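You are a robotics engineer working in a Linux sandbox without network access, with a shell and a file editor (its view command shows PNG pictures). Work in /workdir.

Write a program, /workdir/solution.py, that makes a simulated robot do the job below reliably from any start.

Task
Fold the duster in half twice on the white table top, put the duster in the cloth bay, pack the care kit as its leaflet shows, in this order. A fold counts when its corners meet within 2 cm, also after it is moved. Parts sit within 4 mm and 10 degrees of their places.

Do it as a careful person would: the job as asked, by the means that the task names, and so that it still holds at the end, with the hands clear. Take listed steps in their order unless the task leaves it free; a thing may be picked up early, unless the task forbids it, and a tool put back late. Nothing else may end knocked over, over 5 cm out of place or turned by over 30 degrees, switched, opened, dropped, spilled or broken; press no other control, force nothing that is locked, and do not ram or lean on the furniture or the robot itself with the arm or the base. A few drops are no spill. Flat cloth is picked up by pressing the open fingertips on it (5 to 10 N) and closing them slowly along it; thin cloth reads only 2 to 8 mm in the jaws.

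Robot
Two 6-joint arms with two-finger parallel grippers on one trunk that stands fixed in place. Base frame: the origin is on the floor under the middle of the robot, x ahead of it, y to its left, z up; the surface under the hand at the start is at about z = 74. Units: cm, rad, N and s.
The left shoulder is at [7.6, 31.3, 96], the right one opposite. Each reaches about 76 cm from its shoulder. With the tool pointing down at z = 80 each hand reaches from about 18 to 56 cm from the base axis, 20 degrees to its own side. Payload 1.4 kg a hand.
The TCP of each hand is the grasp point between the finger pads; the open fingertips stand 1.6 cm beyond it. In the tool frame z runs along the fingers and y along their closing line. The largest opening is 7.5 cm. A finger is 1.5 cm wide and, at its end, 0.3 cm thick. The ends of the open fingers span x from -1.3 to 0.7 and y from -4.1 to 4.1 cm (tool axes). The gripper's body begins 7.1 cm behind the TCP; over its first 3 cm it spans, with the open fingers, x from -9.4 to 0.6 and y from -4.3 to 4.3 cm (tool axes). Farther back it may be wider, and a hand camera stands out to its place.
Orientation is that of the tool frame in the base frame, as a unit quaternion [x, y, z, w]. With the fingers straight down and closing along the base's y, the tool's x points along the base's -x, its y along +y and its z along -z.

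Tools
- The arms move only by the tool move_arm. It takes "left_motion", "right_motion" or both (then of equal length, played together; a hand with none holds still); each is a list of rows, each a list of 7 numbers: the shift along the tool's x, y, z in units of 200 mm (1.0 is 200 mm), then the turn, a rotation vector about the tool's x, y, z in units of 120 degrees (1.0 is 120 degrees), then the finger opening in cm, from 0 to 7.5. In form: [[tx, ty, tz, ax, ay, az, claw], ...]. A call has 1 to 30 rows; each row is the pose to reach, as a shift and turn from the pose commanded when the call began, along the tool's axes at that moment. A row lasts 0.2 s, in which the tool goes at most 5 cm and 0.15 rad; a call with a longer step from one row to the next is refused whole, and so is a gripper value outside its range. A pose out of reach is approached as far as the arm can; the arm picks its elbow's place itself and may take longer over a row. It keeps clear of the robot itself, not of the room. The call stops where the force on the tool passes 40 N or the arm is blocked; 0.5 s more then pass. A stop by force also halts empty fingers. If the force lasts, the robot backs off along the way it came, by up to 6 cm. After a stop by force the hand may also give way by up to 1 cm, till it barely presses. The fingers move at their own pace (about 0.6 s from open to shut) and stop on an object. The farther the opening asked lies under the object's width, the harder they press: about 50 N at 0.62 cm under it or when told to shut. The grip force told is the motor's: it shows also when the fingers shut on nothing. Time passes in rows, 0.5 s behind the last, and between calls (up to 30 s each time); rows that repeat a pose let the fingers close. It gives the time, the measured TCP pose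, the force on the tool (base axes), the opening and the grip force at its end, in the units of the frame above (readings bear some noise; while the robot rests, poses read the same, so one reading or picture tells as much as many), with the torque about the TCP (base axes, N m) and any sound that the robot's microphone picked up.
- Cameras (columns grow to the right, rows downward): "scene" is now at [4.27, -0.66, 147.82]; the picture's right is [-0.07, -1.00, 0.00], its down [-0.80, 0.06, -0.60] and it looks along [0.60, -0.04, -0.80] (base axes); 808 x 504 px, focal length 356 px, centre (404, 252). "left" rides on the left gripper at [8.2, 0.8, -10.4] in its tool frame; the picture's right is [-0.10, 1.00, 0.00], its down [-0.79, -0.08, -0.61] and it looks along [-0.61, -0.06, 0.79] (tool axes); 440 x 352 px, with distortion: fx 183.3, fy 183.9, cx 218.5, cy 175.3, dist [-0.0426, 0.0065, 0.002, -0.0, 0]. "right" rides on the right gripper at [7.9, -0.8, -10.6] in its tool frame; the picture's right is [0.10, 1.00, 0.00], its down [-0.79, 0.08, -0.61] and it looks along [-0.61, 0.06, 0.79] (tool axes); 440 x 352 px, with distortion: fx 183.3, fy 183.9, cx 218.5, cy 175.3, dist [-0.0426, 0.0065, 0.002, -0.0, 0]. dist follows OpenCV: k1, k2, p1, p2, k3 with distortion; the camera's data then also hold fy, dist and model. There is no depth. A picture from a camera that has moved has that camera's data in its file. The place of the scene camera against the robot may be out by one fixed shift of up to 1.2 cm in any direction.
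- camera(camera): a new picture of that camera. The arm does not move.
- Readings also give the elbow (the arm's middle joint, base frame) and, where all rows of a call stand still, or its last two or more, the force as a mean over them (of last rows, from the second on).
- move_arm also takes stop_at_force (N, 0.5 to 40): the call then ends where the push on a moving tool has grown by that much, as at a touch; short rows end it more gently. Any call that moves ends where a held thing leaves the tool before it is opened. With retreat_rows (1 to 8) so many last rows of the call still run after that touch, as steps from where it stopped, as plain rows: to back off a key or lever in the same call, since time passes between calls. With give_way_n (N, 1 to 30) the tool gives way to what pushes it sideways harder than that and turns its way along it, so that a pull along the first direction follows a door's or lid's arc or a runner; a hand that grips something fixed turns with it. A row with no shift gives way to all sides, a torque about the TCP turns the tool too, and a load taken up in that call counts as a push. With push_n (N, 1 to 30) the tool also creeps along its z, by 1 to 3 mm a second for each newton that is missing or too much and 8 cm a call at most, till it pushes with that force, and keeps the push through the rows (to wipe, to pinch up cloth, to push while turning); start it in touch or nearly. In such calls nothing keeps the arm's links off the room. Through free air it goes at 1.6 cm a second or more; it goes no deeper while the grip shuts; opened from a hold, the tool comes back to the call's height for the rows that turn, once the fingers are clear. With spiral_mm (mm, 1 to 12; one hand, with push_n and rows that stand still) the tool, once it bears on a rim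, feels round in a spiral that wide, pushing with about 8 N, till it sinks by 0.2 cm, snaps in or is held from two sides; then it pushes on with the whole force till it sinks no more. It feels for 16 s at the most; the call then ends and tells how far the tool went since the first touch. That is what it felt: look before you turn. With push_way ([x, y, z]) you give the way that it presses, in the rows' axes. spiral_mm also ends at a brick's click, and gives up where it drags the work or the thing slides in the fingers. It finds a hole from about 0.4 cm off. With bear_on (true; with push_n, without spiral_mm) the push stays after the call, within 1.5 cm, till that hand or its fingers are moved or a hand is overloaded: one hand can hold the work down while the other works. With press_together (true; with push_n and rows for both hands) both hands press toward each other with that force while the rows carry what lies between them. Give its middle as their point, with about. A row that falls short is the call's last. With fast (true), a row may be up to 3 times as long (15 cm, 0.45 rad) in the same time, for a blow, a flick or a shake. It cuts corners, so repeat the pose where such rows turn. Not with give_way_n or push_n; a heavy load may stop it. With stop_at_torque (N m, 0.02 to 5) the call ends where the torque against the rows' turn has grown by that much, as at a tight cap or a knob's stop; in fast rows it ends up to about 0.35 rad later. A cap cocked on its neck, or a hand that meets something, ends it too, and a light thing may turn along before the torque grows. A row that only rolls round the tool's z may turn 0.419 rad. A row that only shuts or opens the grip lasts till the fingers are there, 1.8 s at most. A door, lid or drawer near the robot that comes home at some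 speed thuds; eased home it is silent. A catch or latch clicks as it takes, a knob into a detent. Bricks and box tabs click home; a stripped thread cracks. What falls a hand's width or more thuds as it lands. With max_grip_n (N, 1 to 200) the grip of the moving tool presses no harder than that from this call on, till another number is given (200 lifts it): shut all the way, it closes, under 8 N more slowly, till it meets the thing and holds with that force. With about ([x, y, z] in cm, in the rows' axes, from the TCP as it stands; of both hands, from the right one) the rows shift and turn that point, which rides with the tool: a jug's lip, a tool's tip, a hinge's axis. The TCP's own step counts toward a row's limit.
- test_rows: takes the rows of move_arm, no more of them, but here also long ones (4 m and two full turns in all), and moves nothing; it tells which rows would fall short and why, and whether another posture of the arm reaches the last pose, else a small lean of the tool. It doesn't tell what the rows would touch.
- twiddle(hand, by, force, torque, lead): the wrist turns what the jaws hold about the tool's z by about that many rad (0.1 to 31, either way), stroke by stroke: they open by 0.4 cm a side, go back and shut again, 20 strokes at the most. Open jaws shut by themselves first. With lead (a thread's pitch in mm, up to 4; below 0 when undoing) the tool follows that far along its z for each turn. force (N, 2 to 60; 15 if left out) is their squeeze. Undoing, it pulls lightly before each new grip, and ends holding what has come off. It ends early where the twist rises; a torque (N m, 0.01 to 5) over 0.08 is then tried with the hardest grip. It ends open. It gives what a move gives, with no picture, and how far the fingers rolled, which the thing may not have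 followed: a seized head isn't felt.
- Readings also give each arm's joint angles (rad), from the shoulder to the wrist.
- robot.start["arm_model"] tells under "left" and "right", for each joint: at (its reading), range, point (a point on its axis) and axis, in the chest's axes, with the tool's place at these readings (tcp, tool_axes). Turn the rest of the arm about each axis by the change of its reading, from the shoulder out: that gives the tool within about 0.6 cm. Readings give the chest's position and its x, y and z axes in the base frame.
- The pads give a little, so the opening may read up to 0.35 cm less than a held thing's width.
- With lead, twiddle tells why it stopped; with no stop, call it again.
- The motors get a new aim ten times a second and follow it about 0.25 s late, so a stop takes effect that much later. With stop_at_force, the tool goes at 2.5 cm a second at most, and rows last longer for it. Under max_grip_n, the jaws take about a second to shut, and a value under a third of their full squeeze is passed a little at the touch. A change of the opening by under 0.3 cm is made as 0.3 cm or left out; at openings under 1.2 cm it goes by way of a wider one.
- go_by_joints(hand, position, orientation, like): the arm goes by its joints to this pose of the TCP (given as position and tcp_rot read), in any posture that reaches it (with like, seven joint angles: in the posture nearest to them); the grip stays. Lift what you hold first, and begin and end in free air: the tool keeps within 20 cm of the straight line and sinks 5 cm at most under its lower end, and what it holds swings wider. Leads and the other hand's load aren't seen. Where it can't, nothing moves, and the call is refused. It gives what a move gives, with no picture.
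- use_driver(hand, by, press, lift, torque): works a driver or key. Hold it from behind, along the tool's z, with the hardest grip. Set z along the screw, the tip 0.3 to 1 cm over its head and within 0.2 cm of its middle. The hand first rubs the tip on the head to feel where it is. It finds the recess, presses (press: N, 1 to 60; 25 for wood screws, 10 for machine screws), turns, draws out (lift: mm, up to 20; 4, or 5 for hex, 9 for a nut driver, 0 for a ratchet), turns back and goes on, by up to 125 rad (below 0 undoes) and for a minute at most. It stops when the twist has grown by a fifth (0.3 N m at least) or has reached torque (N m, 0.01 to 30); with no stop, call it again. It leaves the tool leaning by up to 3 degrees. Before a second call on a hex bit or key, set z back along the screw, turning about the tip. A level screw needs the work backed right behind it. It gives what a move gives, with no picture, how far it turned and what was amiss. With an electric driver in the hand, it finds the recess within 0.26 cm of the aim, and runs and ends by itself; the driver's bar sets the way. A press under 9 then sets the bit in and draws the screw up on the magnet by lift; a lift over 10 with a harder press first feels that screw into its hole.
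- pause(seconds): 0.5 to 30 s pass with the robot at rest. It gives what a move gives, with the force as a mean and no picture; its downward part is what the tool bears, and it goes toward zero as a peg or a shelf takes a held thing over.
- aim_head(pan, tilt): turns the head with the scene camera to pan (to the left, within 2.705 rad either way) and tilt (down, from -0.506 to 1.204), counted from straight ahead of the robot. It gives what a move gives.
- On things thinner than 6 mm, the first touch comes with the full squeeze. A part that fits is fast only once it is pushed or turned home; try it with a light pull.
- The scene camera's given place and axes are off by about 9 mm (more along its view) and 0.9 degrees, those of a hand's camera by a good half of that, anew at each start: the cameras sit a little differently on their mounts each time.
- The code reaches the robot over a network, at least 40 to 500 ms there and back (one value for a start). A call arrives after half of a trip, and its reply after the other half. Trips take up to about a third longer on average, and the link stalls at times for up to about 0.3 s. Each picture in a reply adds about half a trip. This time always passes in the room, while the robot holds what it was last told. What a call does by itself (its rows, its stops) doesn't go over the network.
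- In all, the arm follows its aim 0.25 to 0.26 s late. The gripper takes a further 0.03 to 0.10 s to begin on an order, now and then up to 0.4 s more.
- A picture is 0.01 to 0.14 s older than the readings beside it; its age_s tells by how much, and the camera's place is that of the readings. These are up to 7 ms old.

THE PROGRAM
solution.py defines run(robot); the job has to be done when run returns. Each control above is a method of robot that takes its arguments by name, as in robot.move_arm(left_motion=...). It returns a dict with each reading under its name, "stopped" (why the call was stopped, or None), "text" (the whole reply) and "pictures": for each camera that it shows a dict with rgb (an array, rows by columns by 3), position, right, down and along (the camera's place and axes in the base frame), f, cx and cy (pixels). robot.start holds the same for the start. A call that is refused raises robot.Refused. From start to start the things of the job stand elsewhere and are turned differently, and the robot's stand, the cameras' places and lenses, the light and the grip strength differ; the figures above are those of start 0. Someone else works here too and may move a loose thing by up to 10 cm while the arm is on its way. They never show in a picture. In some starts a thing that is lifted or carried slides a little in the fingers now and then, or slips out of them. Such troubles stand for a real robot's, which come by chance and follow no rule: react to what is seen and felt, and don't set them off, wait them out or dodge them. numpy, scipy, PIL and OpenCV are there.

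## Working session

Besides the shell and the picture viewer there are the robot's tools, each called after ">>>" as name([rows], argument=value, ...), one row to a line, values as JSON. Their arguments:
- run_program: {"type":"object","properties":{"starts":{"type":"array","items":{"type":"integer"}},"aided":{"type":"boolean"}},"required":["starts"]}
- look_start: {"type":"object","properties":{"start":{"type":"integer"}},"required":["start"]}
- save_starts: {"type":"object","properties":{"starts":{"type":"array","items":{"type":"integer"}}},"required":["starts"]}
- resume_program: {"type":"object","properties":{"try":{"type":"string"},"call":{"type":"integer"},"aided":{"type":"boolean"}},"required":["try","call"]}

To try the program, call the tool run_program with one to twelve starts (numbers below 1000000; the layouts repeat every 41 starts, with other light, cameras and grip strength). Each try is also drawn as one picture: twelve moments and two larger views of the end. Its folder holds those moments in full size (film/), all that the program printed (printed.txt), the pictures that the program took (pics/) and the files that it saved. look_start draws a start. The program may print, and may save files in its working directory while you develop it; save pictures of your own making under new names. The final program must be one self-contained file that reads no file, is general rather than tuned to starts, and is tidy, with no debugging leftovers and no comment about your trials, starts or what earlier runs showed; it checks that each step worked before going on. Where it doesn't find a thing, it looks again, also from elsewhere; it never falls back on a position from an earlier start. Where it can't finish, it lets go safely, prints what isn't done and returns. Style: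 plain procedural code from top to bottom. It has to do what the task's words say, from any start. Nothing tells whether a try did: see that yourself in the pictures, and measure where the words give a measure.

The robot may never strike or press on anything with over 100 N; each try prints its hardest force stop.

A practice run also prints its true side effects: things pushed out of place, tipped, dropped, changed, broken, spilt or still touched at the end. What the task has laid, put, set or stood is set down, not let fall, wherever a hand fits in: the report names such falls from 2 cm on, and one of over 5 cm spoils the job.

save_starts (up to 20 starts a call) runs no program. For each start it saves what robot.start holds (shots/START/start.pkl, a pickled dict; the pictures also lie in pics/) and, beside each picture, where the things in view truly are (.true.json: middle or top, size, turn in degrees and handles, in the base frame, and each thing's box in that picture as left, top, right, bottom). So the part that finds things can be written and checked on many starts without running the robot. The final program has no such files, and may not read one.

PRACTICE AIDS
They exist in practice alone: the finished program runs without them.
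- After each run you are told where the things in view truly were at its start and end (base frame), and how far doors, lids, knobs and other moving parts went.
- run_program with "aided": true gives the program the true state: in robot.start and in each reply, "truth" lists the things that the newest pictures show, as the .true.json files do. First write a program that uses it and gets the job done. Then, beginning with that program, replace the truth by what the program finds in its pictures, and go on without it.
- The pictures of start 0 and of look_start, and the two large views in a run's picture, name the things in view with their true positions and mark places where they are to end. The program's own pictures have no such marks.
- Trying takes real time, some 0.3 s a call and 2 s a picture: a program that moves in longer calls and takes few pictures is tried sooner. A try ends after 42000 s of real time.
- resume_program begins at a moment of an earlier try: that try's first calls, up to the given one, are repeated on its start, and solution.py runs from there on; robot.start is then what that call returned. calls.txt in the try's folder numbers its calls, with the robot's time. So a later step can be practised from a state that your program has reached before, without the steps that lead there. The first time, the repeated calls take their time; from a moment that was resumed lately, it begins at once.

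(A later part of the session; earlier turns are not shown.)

```bash
cd /workdir/dev; sed -n 480,934p e_cloth.py
```

```text
    slip_off(heading(0), min(5.0, S["table"][0] + 9 - held[0]))
    far = {hand: corner_in(look(hand), corner, 2.0) for hand, corner in end_corners(held + [HELD, 0], heading(0), CLOTH).items()}
    print("SMOOTH", tr())  # DEV
    if any(far.values()):
        pat({hand: corner for hand, corner in far.items() if corner})


def turn_out(near, far, holds, mirrored):
    """The near hand takes a corner, the other one the edge beside it. They hang the duster and lay it out sideways,
    so that the corner's other edge comes to face the robot."""
    take_up(holds)
    side, span = SIDE[near], np.clip(norm(between_hands()), 17.0, 19.5)
    across, out = heading(-0.44 * side), heading(1.13 * side)
    inner = np.array([max(32.5, S["zone"][0] + 3), max(-10.0, S["table"][1] - 7) if near == "left" else 10.0])
    start, way = (inner - out * 2, out) if mirrored else (inner + out * (HANGS + 3), -out)

    def ways(stations):
        return {near: [holding(near, spot, height, tool(angle_of(across), 0.3)) for spot, height in stations],
                far: [holding(far, spot + span * across, max(height, 3.5), tool(bearing(far, spot + span * across)))
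                      for spot, height in stations]}

    carry_cloth({hand: [raised(S["aim"][hand], 8.0)] for hand in SIDE})
    carry_cloth(ways([(start + 8 * way + [2, 0], HANGS + 6), (start, HANGS + 6)]))
    stations = ((0, HANGS + 1.5), (2, HANGS - 1), (HANGS + 1, 3.5), (HANGS + 4, 0.8))
    carry_cloth(ways([(start + way * gone, height) for gone, height in stations]))
    let_go(*SIDE, wide=5.0)
    S["trailing"] = start


def by_corner(outline, corner, way):
    """Takes a square corner and the straight edge that leaves it this way round."""
    leg = leg_of(outline, corner, way, 0, 26)
    near, far = sorted(SIDE, key=lambda hand: SIDE[hand] * (leg[81] - corner["tip"])[1])
    at_corner = edge_hold(near, corner, way, 0.3, openness(outline) < 0.6)
    for k in (81, 89, 73, 95) if at_corner else ():
        spot = leg[k] + 3.0 * way * left_of(unit(leg[k + 8] - leg[k - 8]))
        holds = {near: at_corner, far: hold_at(far, spot, bearing(far, spot) + np.array([0, 0.5, -0.5, 1, -1]), 0.0)}
        if fit_together(holds):
            top("turn", pts=[hold["spot"] for hold in holds.values()], outline=outline); print("TURN", near, way)  # DEV
            turn_out(near, far, holds, way != SIDE[near])
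            return True
    return False


def end_hold(hand, end, other):
    """The plan for pinching a point that sticks out, facing the other hand's point."""
    along = other - end["tip"]
    inward = unit(end["inward"] + 0.3 * unit(along))
    return hold_at(hand, end["tip"] + OFF_TIP * inward, [angle_of(inward + weight * unit(along)) for weight in (0.5, 2, 9)],
                   pitch_for(norm(along) - 4))


def by_ends(outline, left, right):
    """Takes two points that stick out and lays the duster out between them."""
    holds = {"left": end_hold("left", left, right["tip"]), "right": end_hold("right", right, left["tip"])}
    if not fit_together(holds):
        return False
    top("ends", pts=[hold["spot"] for hold in holds.values()], outline=outline); print("ENDS")  # DEV
    take_up(holds)
    lay_out(max(norm(between_hands()) - 1, 15.0))
    let_go(*SIDE)
    return True


def by_point(outline, edge, inward):
    """One hand takes the top layer near the border and draws the duster across the zone. The other one takes the
    corner that trails, and both lay it out."""
    for hand in sorted(SIDE, key=lambda hand: norm(edge - BASE[hand][:2]) + 15 * SIDE[hand] * inward[1]):
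        hold = hold_at(hand, edge + 4.2 * inward, angle_of(inward) + np.array([0, 0.5, -0.5, math.pi, 1, -1]), 0.1, 4.6)
        if hold:
            break
    else:
        return False
    top("trail", pts=[hold["spot"]], outline=outline); print("TRAIL")  # DEV
    take_up({hand: hold})
    carry_cloth({hand: trailing_way(hand)}, 3.5)
    other, held = other_hand(hand), tip_of(hand)[:2]
    tail = max(corners_of(see_cloth("tail")), key=lambda end: norm(end["tip"] - held), default=None)
    hold = tail and norm(tail["tip"] - held) > 18 and end_hold(other, tail, held)
    if hold and gap(hand) < 0.45:
        take_up({other: hold})
        lay_out(max(norm(between_hands()) - 1, 15.0))
        let_go(*SIDE)
    else:
        let_go(hand)
        S["trailing"] = tail["tip"] if tail else S["zone"]
    return True


def ways_to_spread(outline):
    """What the duster might be taken by: (merit, the step, its arguments)."""
    corners, middle, is_open, found = corners_of(outline), outline.mean(0), openness(outline) > 0.33, []
    for first in corners:
        from_tail, flaw = norm(first["tip"] - S["trailing"]), min(first["flaw"], 1.5)
        found.append((8 + 25 * (not is_open) + 0.5 * norm(first["tip"] - middle) - 0.2 * from_tail - 2 * flaw, by_point,
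                      (first["tip"], unit(first["inward"] + unit(middle - first["tip"])))))
        for way in (1, -1):
            rough = line_of(leg_of(outline, first, way, 1, 21))[2]
            if flaw < 1 and rough < 0.55 and is_open:
                found.append((39 - 8 * flaw - 0.3 * from_tail - 10 * rough, by_corner, (first, way)))
        for second in corners:
            between, along = first["tip"] - second["tip"], (second["index"] - first["index"]) % len(outline) * SPACING
            length, flaws = norm(between), (flaw, min(second["flaw"], 1.5))
            if unit(between)[1] > 0.5 and length > 17:
                merit = min(length, 28) - 4 * sum(flaws) - 0.3 * (first["tip"] + second["tip"] - 2 * middle)[0]
                found.append((merit - 10 * (along > length + 8 and openness(outline) > 0.6), by_ends, (first, second)))
                if max(flaws) < 1.1 and 24.5 < length < CLOTH + 1.4 and 21 < along < length + 1.5 and openness(outline) > 0.45:
                    merit = 65 if length > CLOTH - 1.2 else 40
                    found.append((merit - sum(flaws), by_edge, ({"left": first, "right": second},)))
    for k in range(0, len(outline), 16):
        found.append((0.0, by_point, (outline[k - 4], left_of(unit(outline[k] - outline[k - 8])))))
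    return found


def spread_more(outline, chance):
    """Makes the most promising step towards a duster that hangs by one hem; chance varies the choice."""
    def rank(way):
        return chance * S["dice"].normal() - way[0] + 15 * (way[1] is not by_corner and way[1].__name__ == S["last step"])

    for _, step, arguments in sorted(ways_to_spread(outline), key=rank):
        if step(outline, *arguments):
            S["last step"] = step.__name__
            return
    raise Failed("the duster lies out of reach")


# ---------------------------------------------------------------- folding

# How far short of the far end, and how high, the hands pass as they lay half of the duster down and turn back over it.
FOLDING = [(1, HANGS - 0.9), (5, 23), (10.5, 20), (15, 17.3), (18.3, 14.5), (16, 11), (13, 9.2), (9.5, 6.3, 0.3 * TRAIL)]


def end_corners(end, outward, width):
    """By hand, the corners of an end of this width as they should be."""
    along = left_of(outward) * np.sign(outward[0])
    return {hand: {"tip": end + side * width / 2 * along, "inward": unit(-outward - side * along), "legs": 7.0}
            for hand, side in SIDE.items()}


def slip_off(way, reach=5.0):
    """Lets go of what was laid down going this way: the upper fingers open, then the lower ones slide out."""
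    start, frames = {hand: S["aim"][hand] for hand in SIDE}, []
    steps = [(opening, 0, 0) for opening in (0.7, 1.4, 2.0, 2.0)] + [(2.0, ahead, 0) for ahead in np.arange(0.7, reach, 0.7)]
    for opening, ahead, up in steps + [(2.0, reach + 0.3, 1.0), (2.0, reach + 0.3, 3.5)]:
        frames.append({})
        for hand, (p, R) in start.items():
            tip = placed(TIP, (p, R)) + R[:, 1] * np.sign(R[:2, 1] @ -way) * opening / 2 + at(way * ahead, up)
            frames[-1][hand] = (*holding(hand, tip[:2], tip[2] - S["felt table"][hand], R), opening)
    play(frames)


def lay_on(far, span, height, held, inset=None):
    """Lays the end that the hands hold, this far from its edge, on the far corners. With an inset the left hand comes
    down that far from its corner; else the hands share what is left of the span."""
    ahead = -left_of(unit(far["left"]["tip"] - far["right"]["tip"]))
    for stations in ([(held + 3.0, height + 2.0, TRAIL)] * 2, [(held + 0.8, height + 0.5, TRAIL)] + [(held, height, TRAIL)] * 2):
        ends = {hand: corner["tip"] + (S["aim"][hand][0] - S["pose"][hand][0])[:2] * [0, 1] for hand, corner in far.items()}
        end = (ends["left"] + ends["right"]) / 2 if inset is None else ends["left"] - left_of(ahead) * (span / 2 + inset)
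        carry_cloth(facing(end, ahead, span, stations), 1.2)
        if len(stations) == 2:
            far = {hand: corner_in(look(hand), dict(corner, legs=4.75), 1.5, CLOTH_Z + 0.2) or corner for hand, corner in far.items()}
    for hand in SIDE: keep(look(hand), "down"); print("DOWN", hand, "tip-far", (tip_of(hand)[:2] - far[hand]["tip"]) @ np.array([ahead, left_of(ahead)]).T, tr() and [(np.array(c) + at(gauge(), 0) - tip_of(hand)).round(1).tolist() for c in tr()[0] if norm(c - tip_of(hand)) < 7])  # DEV
    slip_off(ahead)
    return far, ahead


def pat(corners):
    """A pinch leaves a corner curled. The shut fingertips brush these corners outwards and hold them flat."""
    def poses(inside, height):
        return {hand: holding(hand, corner["tip"] + inside * corner["inward"], levels[hand] + height, tool(-0.5 * SIDE[hand]))
                for hand, corner in corners.items()}

    def run_through(stations, step):
        play(rows_through([{hand: (*pose, 0.0) for hand, pose in poses(*station).items()} for station in stations], step))

    levels = {hand: level_at(corner["tip"]) for hand, corner in corners.items()}
    S["grip"].update({hand: 0.0 for hand in corners})
    travel({hand: [pose] for hand, pose in poses(5.5, 4.0).items()})
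    run_through([(5.5, 1.2)] + [(5.5, -0.4)] * 3, 1.0)
    levels = {hand: tip_of(hand)[2] - S["felt table"][hand] for hand in corners}
    print("   pat levels", levels, [S["last"][hand + "_ft_force"] for hand in corners])  # DEV
    run_through([(5.5, 0.9), (5.5, 0.7), (0.8, 0.6)], 0.7)
    patted("swept", corners)  # DEV
    run_through([(0.8, 1.5), (2.5, 4.0)], 1.5)
    corners = {hand: corner_in(look(hand), corner, 3.0, CLOTH_Z + level_at(corner["tip"])) or corner for hand, corner in corners.items()}
    run_through([(1.3, 2.5)] + [(0.8, -0.6)] * 15, 1.0)
    patted("held", corners)  # DEV
    run_through([(0.8, 1.0), (1.5, 4.0)], 1.5)
    patted("free", corners)  # DEV


def first_fold(span):
    """With a hem in the hands: hangs the duster, lays its lower half down towards the robot and the hem on its far
    end. Tells whether that end came to lie flat; if not, the hands still hold the duster."""
    end = np.array([max(43.0, S["zone"][0] + 14.5), max(0.5, S["zone"][1])])
    carry_cloth(abreast(hanging_stations(end[0] + 8 - S["zone"][0]), span))
    carry_cloth(facing(end, heading(0), span, [(-8, HANGS + 2)] + [(-8, HANGS + 0.8)] * 4 + FOLDING), 1.5)
    far = {hand: corner_in(look(hand), corner, 4.0) for hand, corner in end_corners(end, heading(0), CLOTH).items()}
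    between = all(far.values()) and far["left"]["tip"] - far["right"]["tip"]
    print("FAR", between, norm(between), tr())  # DEV
    if abs(norm(between) - CLOTH - 0.3) > 1.3 or min(corner["fit"] for corner in far.values()) < 0.72:
        return False
    far, ahead = lay_on(far, span, 1.1, HELD)
    S["folds"] = 1
    for hand in SIDE: keep(look(hand), "laid" + hand)  # DEV
    print("LAID", strip_err(ahead))  # DEV
    pat(far)
    S["askew"] = not layers_meet(far, 1.8, 1.9)
    return True


def unfold(outline):
    """Takes the top layer of a first fold that has gone wrong and lays the duster out again."""
    middle, angle, length, width = rectangle_of(outline)
    ahead = heading(angle + math.pi / 2)
    holds = {hand: corner_hold(hand, corner, -SIDE[hand], pitch_for(length - 5), 2.5, 6.6, -2.0)
             for hand, corner in end_corners(middle + ahead * width / 2, ahead, length).items()}
    print("UNFOLD")  # DEV
    if fit_together(holds):
        take_up(holds)
        lay_out(norm(between_hands()), HANGS - 2.2)
        smooth_far_hem()


def turn_strip(outline):
    """Presses both hands on the duster that is folded once and turns it on the table till it points ahead."""
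    middle, first, _, _ = rectangle_of(outline)
    goal, frames = np.array([max(46.0, S["zone"][0] + 17), S["zone"][1] + 1]), []
    for share in [0] * 5 + list(np.linspace(0, 1, 20)) + [1] * 2:
        angle, centre = first * (1 - share), middle + share * (goal - middle)
        frames.append({hand: holding(hand, centre - side * 9 * heading(angle), 0.5, rot([-0.3 * side * math.cos(angle), 0, 0])
                                     @ tool(angle + 0.455 - 0.925 * side)) for hand, side in SIDE.items()})
    S["grip"].update({hand: 0.0 for hand in SIDE})
    approach({hand: raised(pose, 4.0) for hand, pose in frames[0].items()})
    if play(rows_through([{hand: (*raised(pose, up), 0.0) for hand, pose in frames[0].items()} for up in (1.5, 0.3, 0.3)], 2.0)):
        press([{hand: (p - at(give_of(hand, (p, R)), 0) * min(k / 4, 1), R, 0.0) for hand, (p, R) in frame.items()}
               for k, frame in enumerate(frames)], 4)
    travel({hand: [(S["aim"][hand][0] + [0, side, 3.0], S["aim"][hand][1])] for hand, side in SIDE.items()}, 2.0)


def take_both_layers(corners, ahead):
    """Takes the near end of the strip. A scoop would leave the lower of the two loose corners lying. So the right hand
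    takes the crease and stands the end up against the left hand's inner finger; then the outer finger slides under it."""
    def fenced(opening, lean, height):
        R = rot(at(-lean * along, 0)) @ hold["pose"][1]
        half = R[:, 1] * np.sign(R[:2, 1] @ ahead) * opening / 2
        return at(fence + behind - half[:2], S["felt table"]["left"] + height + half[2]) - R @ TIP, R, float(opening)

    def standing_up(lean):
        forward, height = 0.72 * hem * heading(math.pi / 4 + 0.7 * lean)
        return holding("right", fence + forward * ahead - 0.6 * hem * along, height,
                       rot(at(0.6 * along, 0.2)) @ tool(angle_of(along), 0.45), ahead)

    along, wide, behind = left_of(ahead), 5.8, 0.0
    drawn = dict(corners["left"], tip=corners["left"]["tip"] - ahead - 2 * along, inward=heading(angle_of(ahead) - 0.7), legs=4.75)
    holds = {"left": corner_hold("left", drawn, 1, 0.6, 2.3, 4.2, wide - 4.2),
             "right": corner_hold("right", corners["right"], -1, 0.38, 1.2, DEEP)}
    if not all(holds.values()):
        raise LostHold
    S["grip"]["left"] = wide
    take_up({"right": holds["right"]}, layers=2)
    S["askew"] = True
    approach({"left": hovering(holds["left"])})
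    hold = aimed("left", holds["left"], 2, 3.5)
    if hold is None:
        raise LostHold
    fence, hem = hold["spot"] + hold["still"] * wide / 2, np.clip(norm(hold["corner"]["tip"] - tip_of("right")[:2]) - 0.8, 10.5, 12.5)
    sample_view(look("left"), "drawn", ahead); print("HEM", hem)  # DEV
    play(rows_through([{"left": fenced(wide, 0.03, height)} for height in (3.6, 1.3, 1.1)], 3.0))
    behind = np.clip(S["aim"]["left"][0] - S["pose"]["left"][0], -0.8, 0.8)[:2]
    play([{"left": fenced(wide, 0.03, 0.7)}] * 2)
    low = 0.7 + 0.06 * np.clip(S["last"]["left_ft_force"][2], 0, 9)
    tent("crease", ahead)  # DEV
    carry_cloth({"right": [standing_up(0.0)]}, 1.0)
    tent("raised", ahead)  # DEV
    for height in low + np.array([0, 0.3, 0.6]):
        openings = [*np.arange(gap("left"), 0.5, -0.25), 0, 0, 0]
        leans, rises = np.interp(openings, [2.6, 4.0, wide], [0.55, 0.26, 0.03]), np.interp(openings, [0, 2], [0.3, 0])
        if play([{"left": fenced(opening, lean, height + rise), "right": (*standing_up(lean), 0.0)}
                 for opening, lean, rise in zip(openings, leans, rises)]):
            break
    tent("shut", ahead)  # DEV
    if not has_cloth("left"):
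        carry_cloth({"right": [raised(holds["right"]["pose"], up) for up in (5, 1.5)]}, 1.5)
        raise LostHold
    return fence


def second_fold(outline):
    """Folds the strip into a square: takes its near end, draws the strip into reach, and lays that end on the far one."""
    middle, angle, length, width = rectangle_of(outline)
    set_layers(heading(angle))  # DEV
    ahead = heading(angle)
    pin = take_both_layers(end_corners(middle - ahead * length / 2, -ahead, width), ahead)
    span = width - 1.4
    here, end = pin - left_of(ahead) * span / 2, np.array([max(43.0, S["zone"][0] + 14.5), S["zone"][1]])
    carry_cloth(facing(here, ahead, span, [(-2, 7)]), 1.5)
    tent("up", ahead)  # DEV
    carry_cloth(facing(here, ahead, span, [(-3, 13)]), 2.0)
    carry_cloth(facing(end, heading(0), span, [(7, 21)] + FOLDING[:1]), 1.5)
    sample_view(look("scene"), "hang2", ahead)  # DEV
    carry_cloth(facing(end, heading(0), span, FOLDING[1:]), 1.5)
    far = {hand: corner_in(look(hand), corner, 4.5, CLOTH_Z + 0.45 - 0.25 * SIDE[hand])
           for hand, corner in end_corners(end, heading(0), width).items()}
    print("far", layers(heading(0)))  # DEV
    if not all(far.values()):
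        raise LostHold
    far, ahead = lay_on(far, span, 1.3, 3.6, 1.5)
    S["folds"], S["open corner"] = 2, angle_of(ahead) + math.pi / 4
    keep(look("left"), "released"); print("RELEASED", layers(ahead))  # DEV
    withdraw(["right"])
    pat({"left": far["left"]})
    print("PATTED", layers(ahead))  # DEV
    S["askew"] = not layers_meet({"left": far["left"]}, 1.9, 1.8)


# ---------------------------------------------------------------- putting the duster in the bay

def diagonal_of(outline):
    """The middle of the folded duster, and the way from there to its open corner."""
    middle, angle, length, width = rectangle_of(outline)
    S["open corner"] += wrap(angle + math.pi / 4 - S["open corner"], math.pi / 2)
    out = heading(S["open corner"])
    return middle, out * (width + length) / math.sqrt(8)


def stow(outline):
    """Scoops up the corner where both creases meet, which holds all layers alike, and tows the duster into the bay."""
    middle, diagonal = diagonal_of(outline)
    inward, depth = unit(diagonal), 5.0
    hold = hold_at("right", middle - diagonal + inward * (depth - OUTSIDE) / 2,
                   angle_of(inward) - math.pi / 2 + np.array([0, 0.2, -0.2, 0.4]), 0.1, depth + OUTSIDE,
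                   {"tip": middle - diagonal, "inward": inward})
    if hold is None:
        raise LostHold
    pose = take_up({"right": hold}, 8, 4)["right"]["pose"]
    watch("right", "got"); print("GOT", layers(heading(S["open corner"] - math.pi / 4)))  # DEV
    here, bay = tip_of("right")[:2], placed(np.array([BAY_X, 0, 0]), S["caddy"])[:2]
    way = heading(angle_of(S["caddy"][1][:, 0]) - 0.87)
    swing = wrap(angle_of(way) - angle_of(-diagonal))
    approach = np.maximum(bay - 25 * way, [28, -math.inf])
    stations = [(here - 2 * unit(diagonal), 3, 0), (0.6 * here + 0.4 * approach, 3, 0.6), (approach, 3.5, 1)]
    stations += [(bay + way * gone, height, 1) for gone, height in ((-19, 6), (-14, 7), (-9, 6.5), (-1.5, 5.2))]
    carry_cloth({"right": [holding("right", spot, height, rot([0, 0, swing * share]) @ pose[1])
                           for spot, height, share in stations]}, 1.5)
    watch("right", "wall"); print("WALL", layers(heading(angle_of(-way) - math.pi / 4)))  # DEV
    carry_cloth({"right": [holding("right", bay + way * gone, height, rot([0, 0, swing]) @ pose[1])
                           for gone, height in ((2, 3.2), (5.5, 1.6))]}, 1.2)
    R = S["aim"]["right"][1]
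    play([{"right": (*holding("right", bay + way * (5.5 + opening / 2), 1.6, R), opening)} for opening in (0.6, 1.2, 1.8, 2.4, 3.0, 3.0)])
    travel({"right": [(S["aim"]["right"][0] - R[:, 2] * 5, R), raised(S["aim"]["right"], 8.0)]}, 2.0)
    S["folds"], S["open corner"] = 3, angle_of(-way)


def corner_views(corners):
    """Close pictures of these corners, from outside and from so low down that the edges of the layers show."""
    poses = {}
    for hand, corner in corners.items():
        spot = corner["tip"] + 6.5 * corner["inward"]
        yaw = bearing(hand, spot) + np.clip(wrap(angle_of(corner["inward"]) - bearing(hand, spot)), -1.7, 1.7)
        poses[hand] = holding(hand, spot, 2.4 + 8 * level_at(spot), tool(yaw, 0.62 - 0.5 * level_at(spot)))
        S["grip"][hand] = OPEN
    if all(norm(pose[0] - S["aim"][hand][0]) < 12 for hand, pose in poses.items()):
        travel({hand: [raised(pose, 1.5), pose, pose] for hand, pose in poses.items()})
    else:
        approach(poses)
    return {hand: look(hand) for hand in corners}


def top_corner(view, corner, z):
    """The corner of the top layer: the nearest point to the outline's corner that can be reached from well inside
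    without crossing the dark line of an edge."""
    legs = np.array([heading(angle_of(corner["inward"]) + side * math.pi / 4) for side in (1, -1)])
    spots = corner["tip"] + np.dstack(np.meshgrid(*[np.arange(-2, 7.5, 0.05)] * 2)) @ legs
    pixels = project(view, np.dstack([spots, np.full(spots.shape[:2], z)]))
    light = np.log(np.float32(view["rgb"] @ [0.55, 0.35, 0.1]) + 6)
    contrast = sample(np.abs(cv2.GaussianBlur(light, (0, 0), 0.9) - cv2.GaussianBlur(light, (0, 0), 2.2)), pixels)
    marks = cv2.morphologyEx(np.uint8(contrast > max(0.027, 4 * np.median(contrast))), cv2.MORPH_CLOSE, np.ones((3, 3)))
    _, labels, sizes, _ = cv2.connectedComponentsWithStats(marks)
    lines = marks * (sizes[:, 2:4].max(1) > 24)[labels]
    smooth = cv2.erode(np.uint8(sample(cloth_mask(view, True), pixels, 0) > lines), np.ones((25, 25)))
    labels = cv2.connectedComponents(smooth)[1]
    inner = labels[140:, 140:]
    if not inner.any():
        return spots[-1, -1]
    layer = spots[cv2.dilate(np.uint8(labels == np.bincount(inner[inner > 0]).argmax()), np.ones((35, 35))) > 0]
    return layer[np.linalg.norm(layer - corner["tip"], axis=1).argmin()]


def layers_meet(corners, short, over=math.inf):
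    """Whether at these corners the top layer ends less than short from the outline's corner, and less than over
    from where the corner is given."""
    views, meet = corner_views(corners), True
    for hand, corner in corners.items():
        z = CLOTH_Z + 0.2 + level_at(corner["tip"] + 5 * corner["inward"])
        seen = corner_in(views[hand], dict(corner, legs=6.0), 3.0, z)
        tip = seen and top_corner(views[hand], seen, z)
        meet &= bool(seen and norm(tip - seen["tip"]) < short and norm(tip - corner["tip"]) < over)
        checked(hand, views[hand], corners, seen, tip)  # DEV
    meet = oracle(meet)  # DEV
    return meet


def open_corner(outline):
    middle, diagonal = diagonal_of(outline)
    return {"tip": middle + diagonal, "inward": -unit(diagonal)}


def is_strip(outline):
    _, _, length, width = rectangle_of(outline)
    print("is_strip", width, length, area_of(outline) / (width * length))  # DEV
    return 13.9 < width < 15.7 and 28 < length < 31.5 and area_of(outline) > 0.9 * width * length


def is_square(outline):
    _, _, length, width = rectangle_of(outline)
    print("is_square", width, length, area_of(outline) / (width * length))  # DEV
    return 13.5 < width and length < 16.3 and area_of(outline) > 0.84 * width * length


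def is_in_bay(outline):
    return np.abs(in_caddy_frame(outline) - [BAY_X, 0]).max() < BAY_HALF + 0.6


# ---------------------------------------------------------------- the cloth's place

def choose_zone():
    """The middle of the near end of the patch of table on which the duster is spread."""
    x, y = S["table"]
    S["zone"] = np.array([max(25.0, x - 33), max(y + 1.5, -1.5)])
    S["felt table"] = {hand: TABLE_Z for hand in SIDE}


def in_zone(spots, extra=0.0):
    x, y = (spots - S["zone"]).T
    return (x < 40 + extra) & (y < 26 + extra)


def note_duster(outline):
    (x, y), sizes, angle = cv2.minAreaRect(np.float32(outline))
    S["duster"] = ((np.array([x, y, TABLE_Z]), rot([0, 0, math.radians(angle)])), np.append(sizes, 4.4) / 2, False)


def clear_zone():
    """Stands the parts that are in the duster's way farther to the left."""
    for _ in range(16):
        check_parts()
        extra = {name: 5.0 if name == "bottle" else PARTS[name]["size"][0] / 2 - 1 for name in S["parts"]}
        names = [name for name, pose in S["parts"].items() if in_zone(pose[0][:2], extra[name])]
        names.sort(key=lambda name: (name != "bottle", norm(S["parts"][name][0][:2] - BASE["left"][:2])))
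        if not any(shift_part("left", name, S["zone"] + [8, 40], lambda spots: ~in_zone(spots, extra[name] + 1.5))
                   for name in names):
            print("zone left with", names)  # DEV
            break
        park("left")
```

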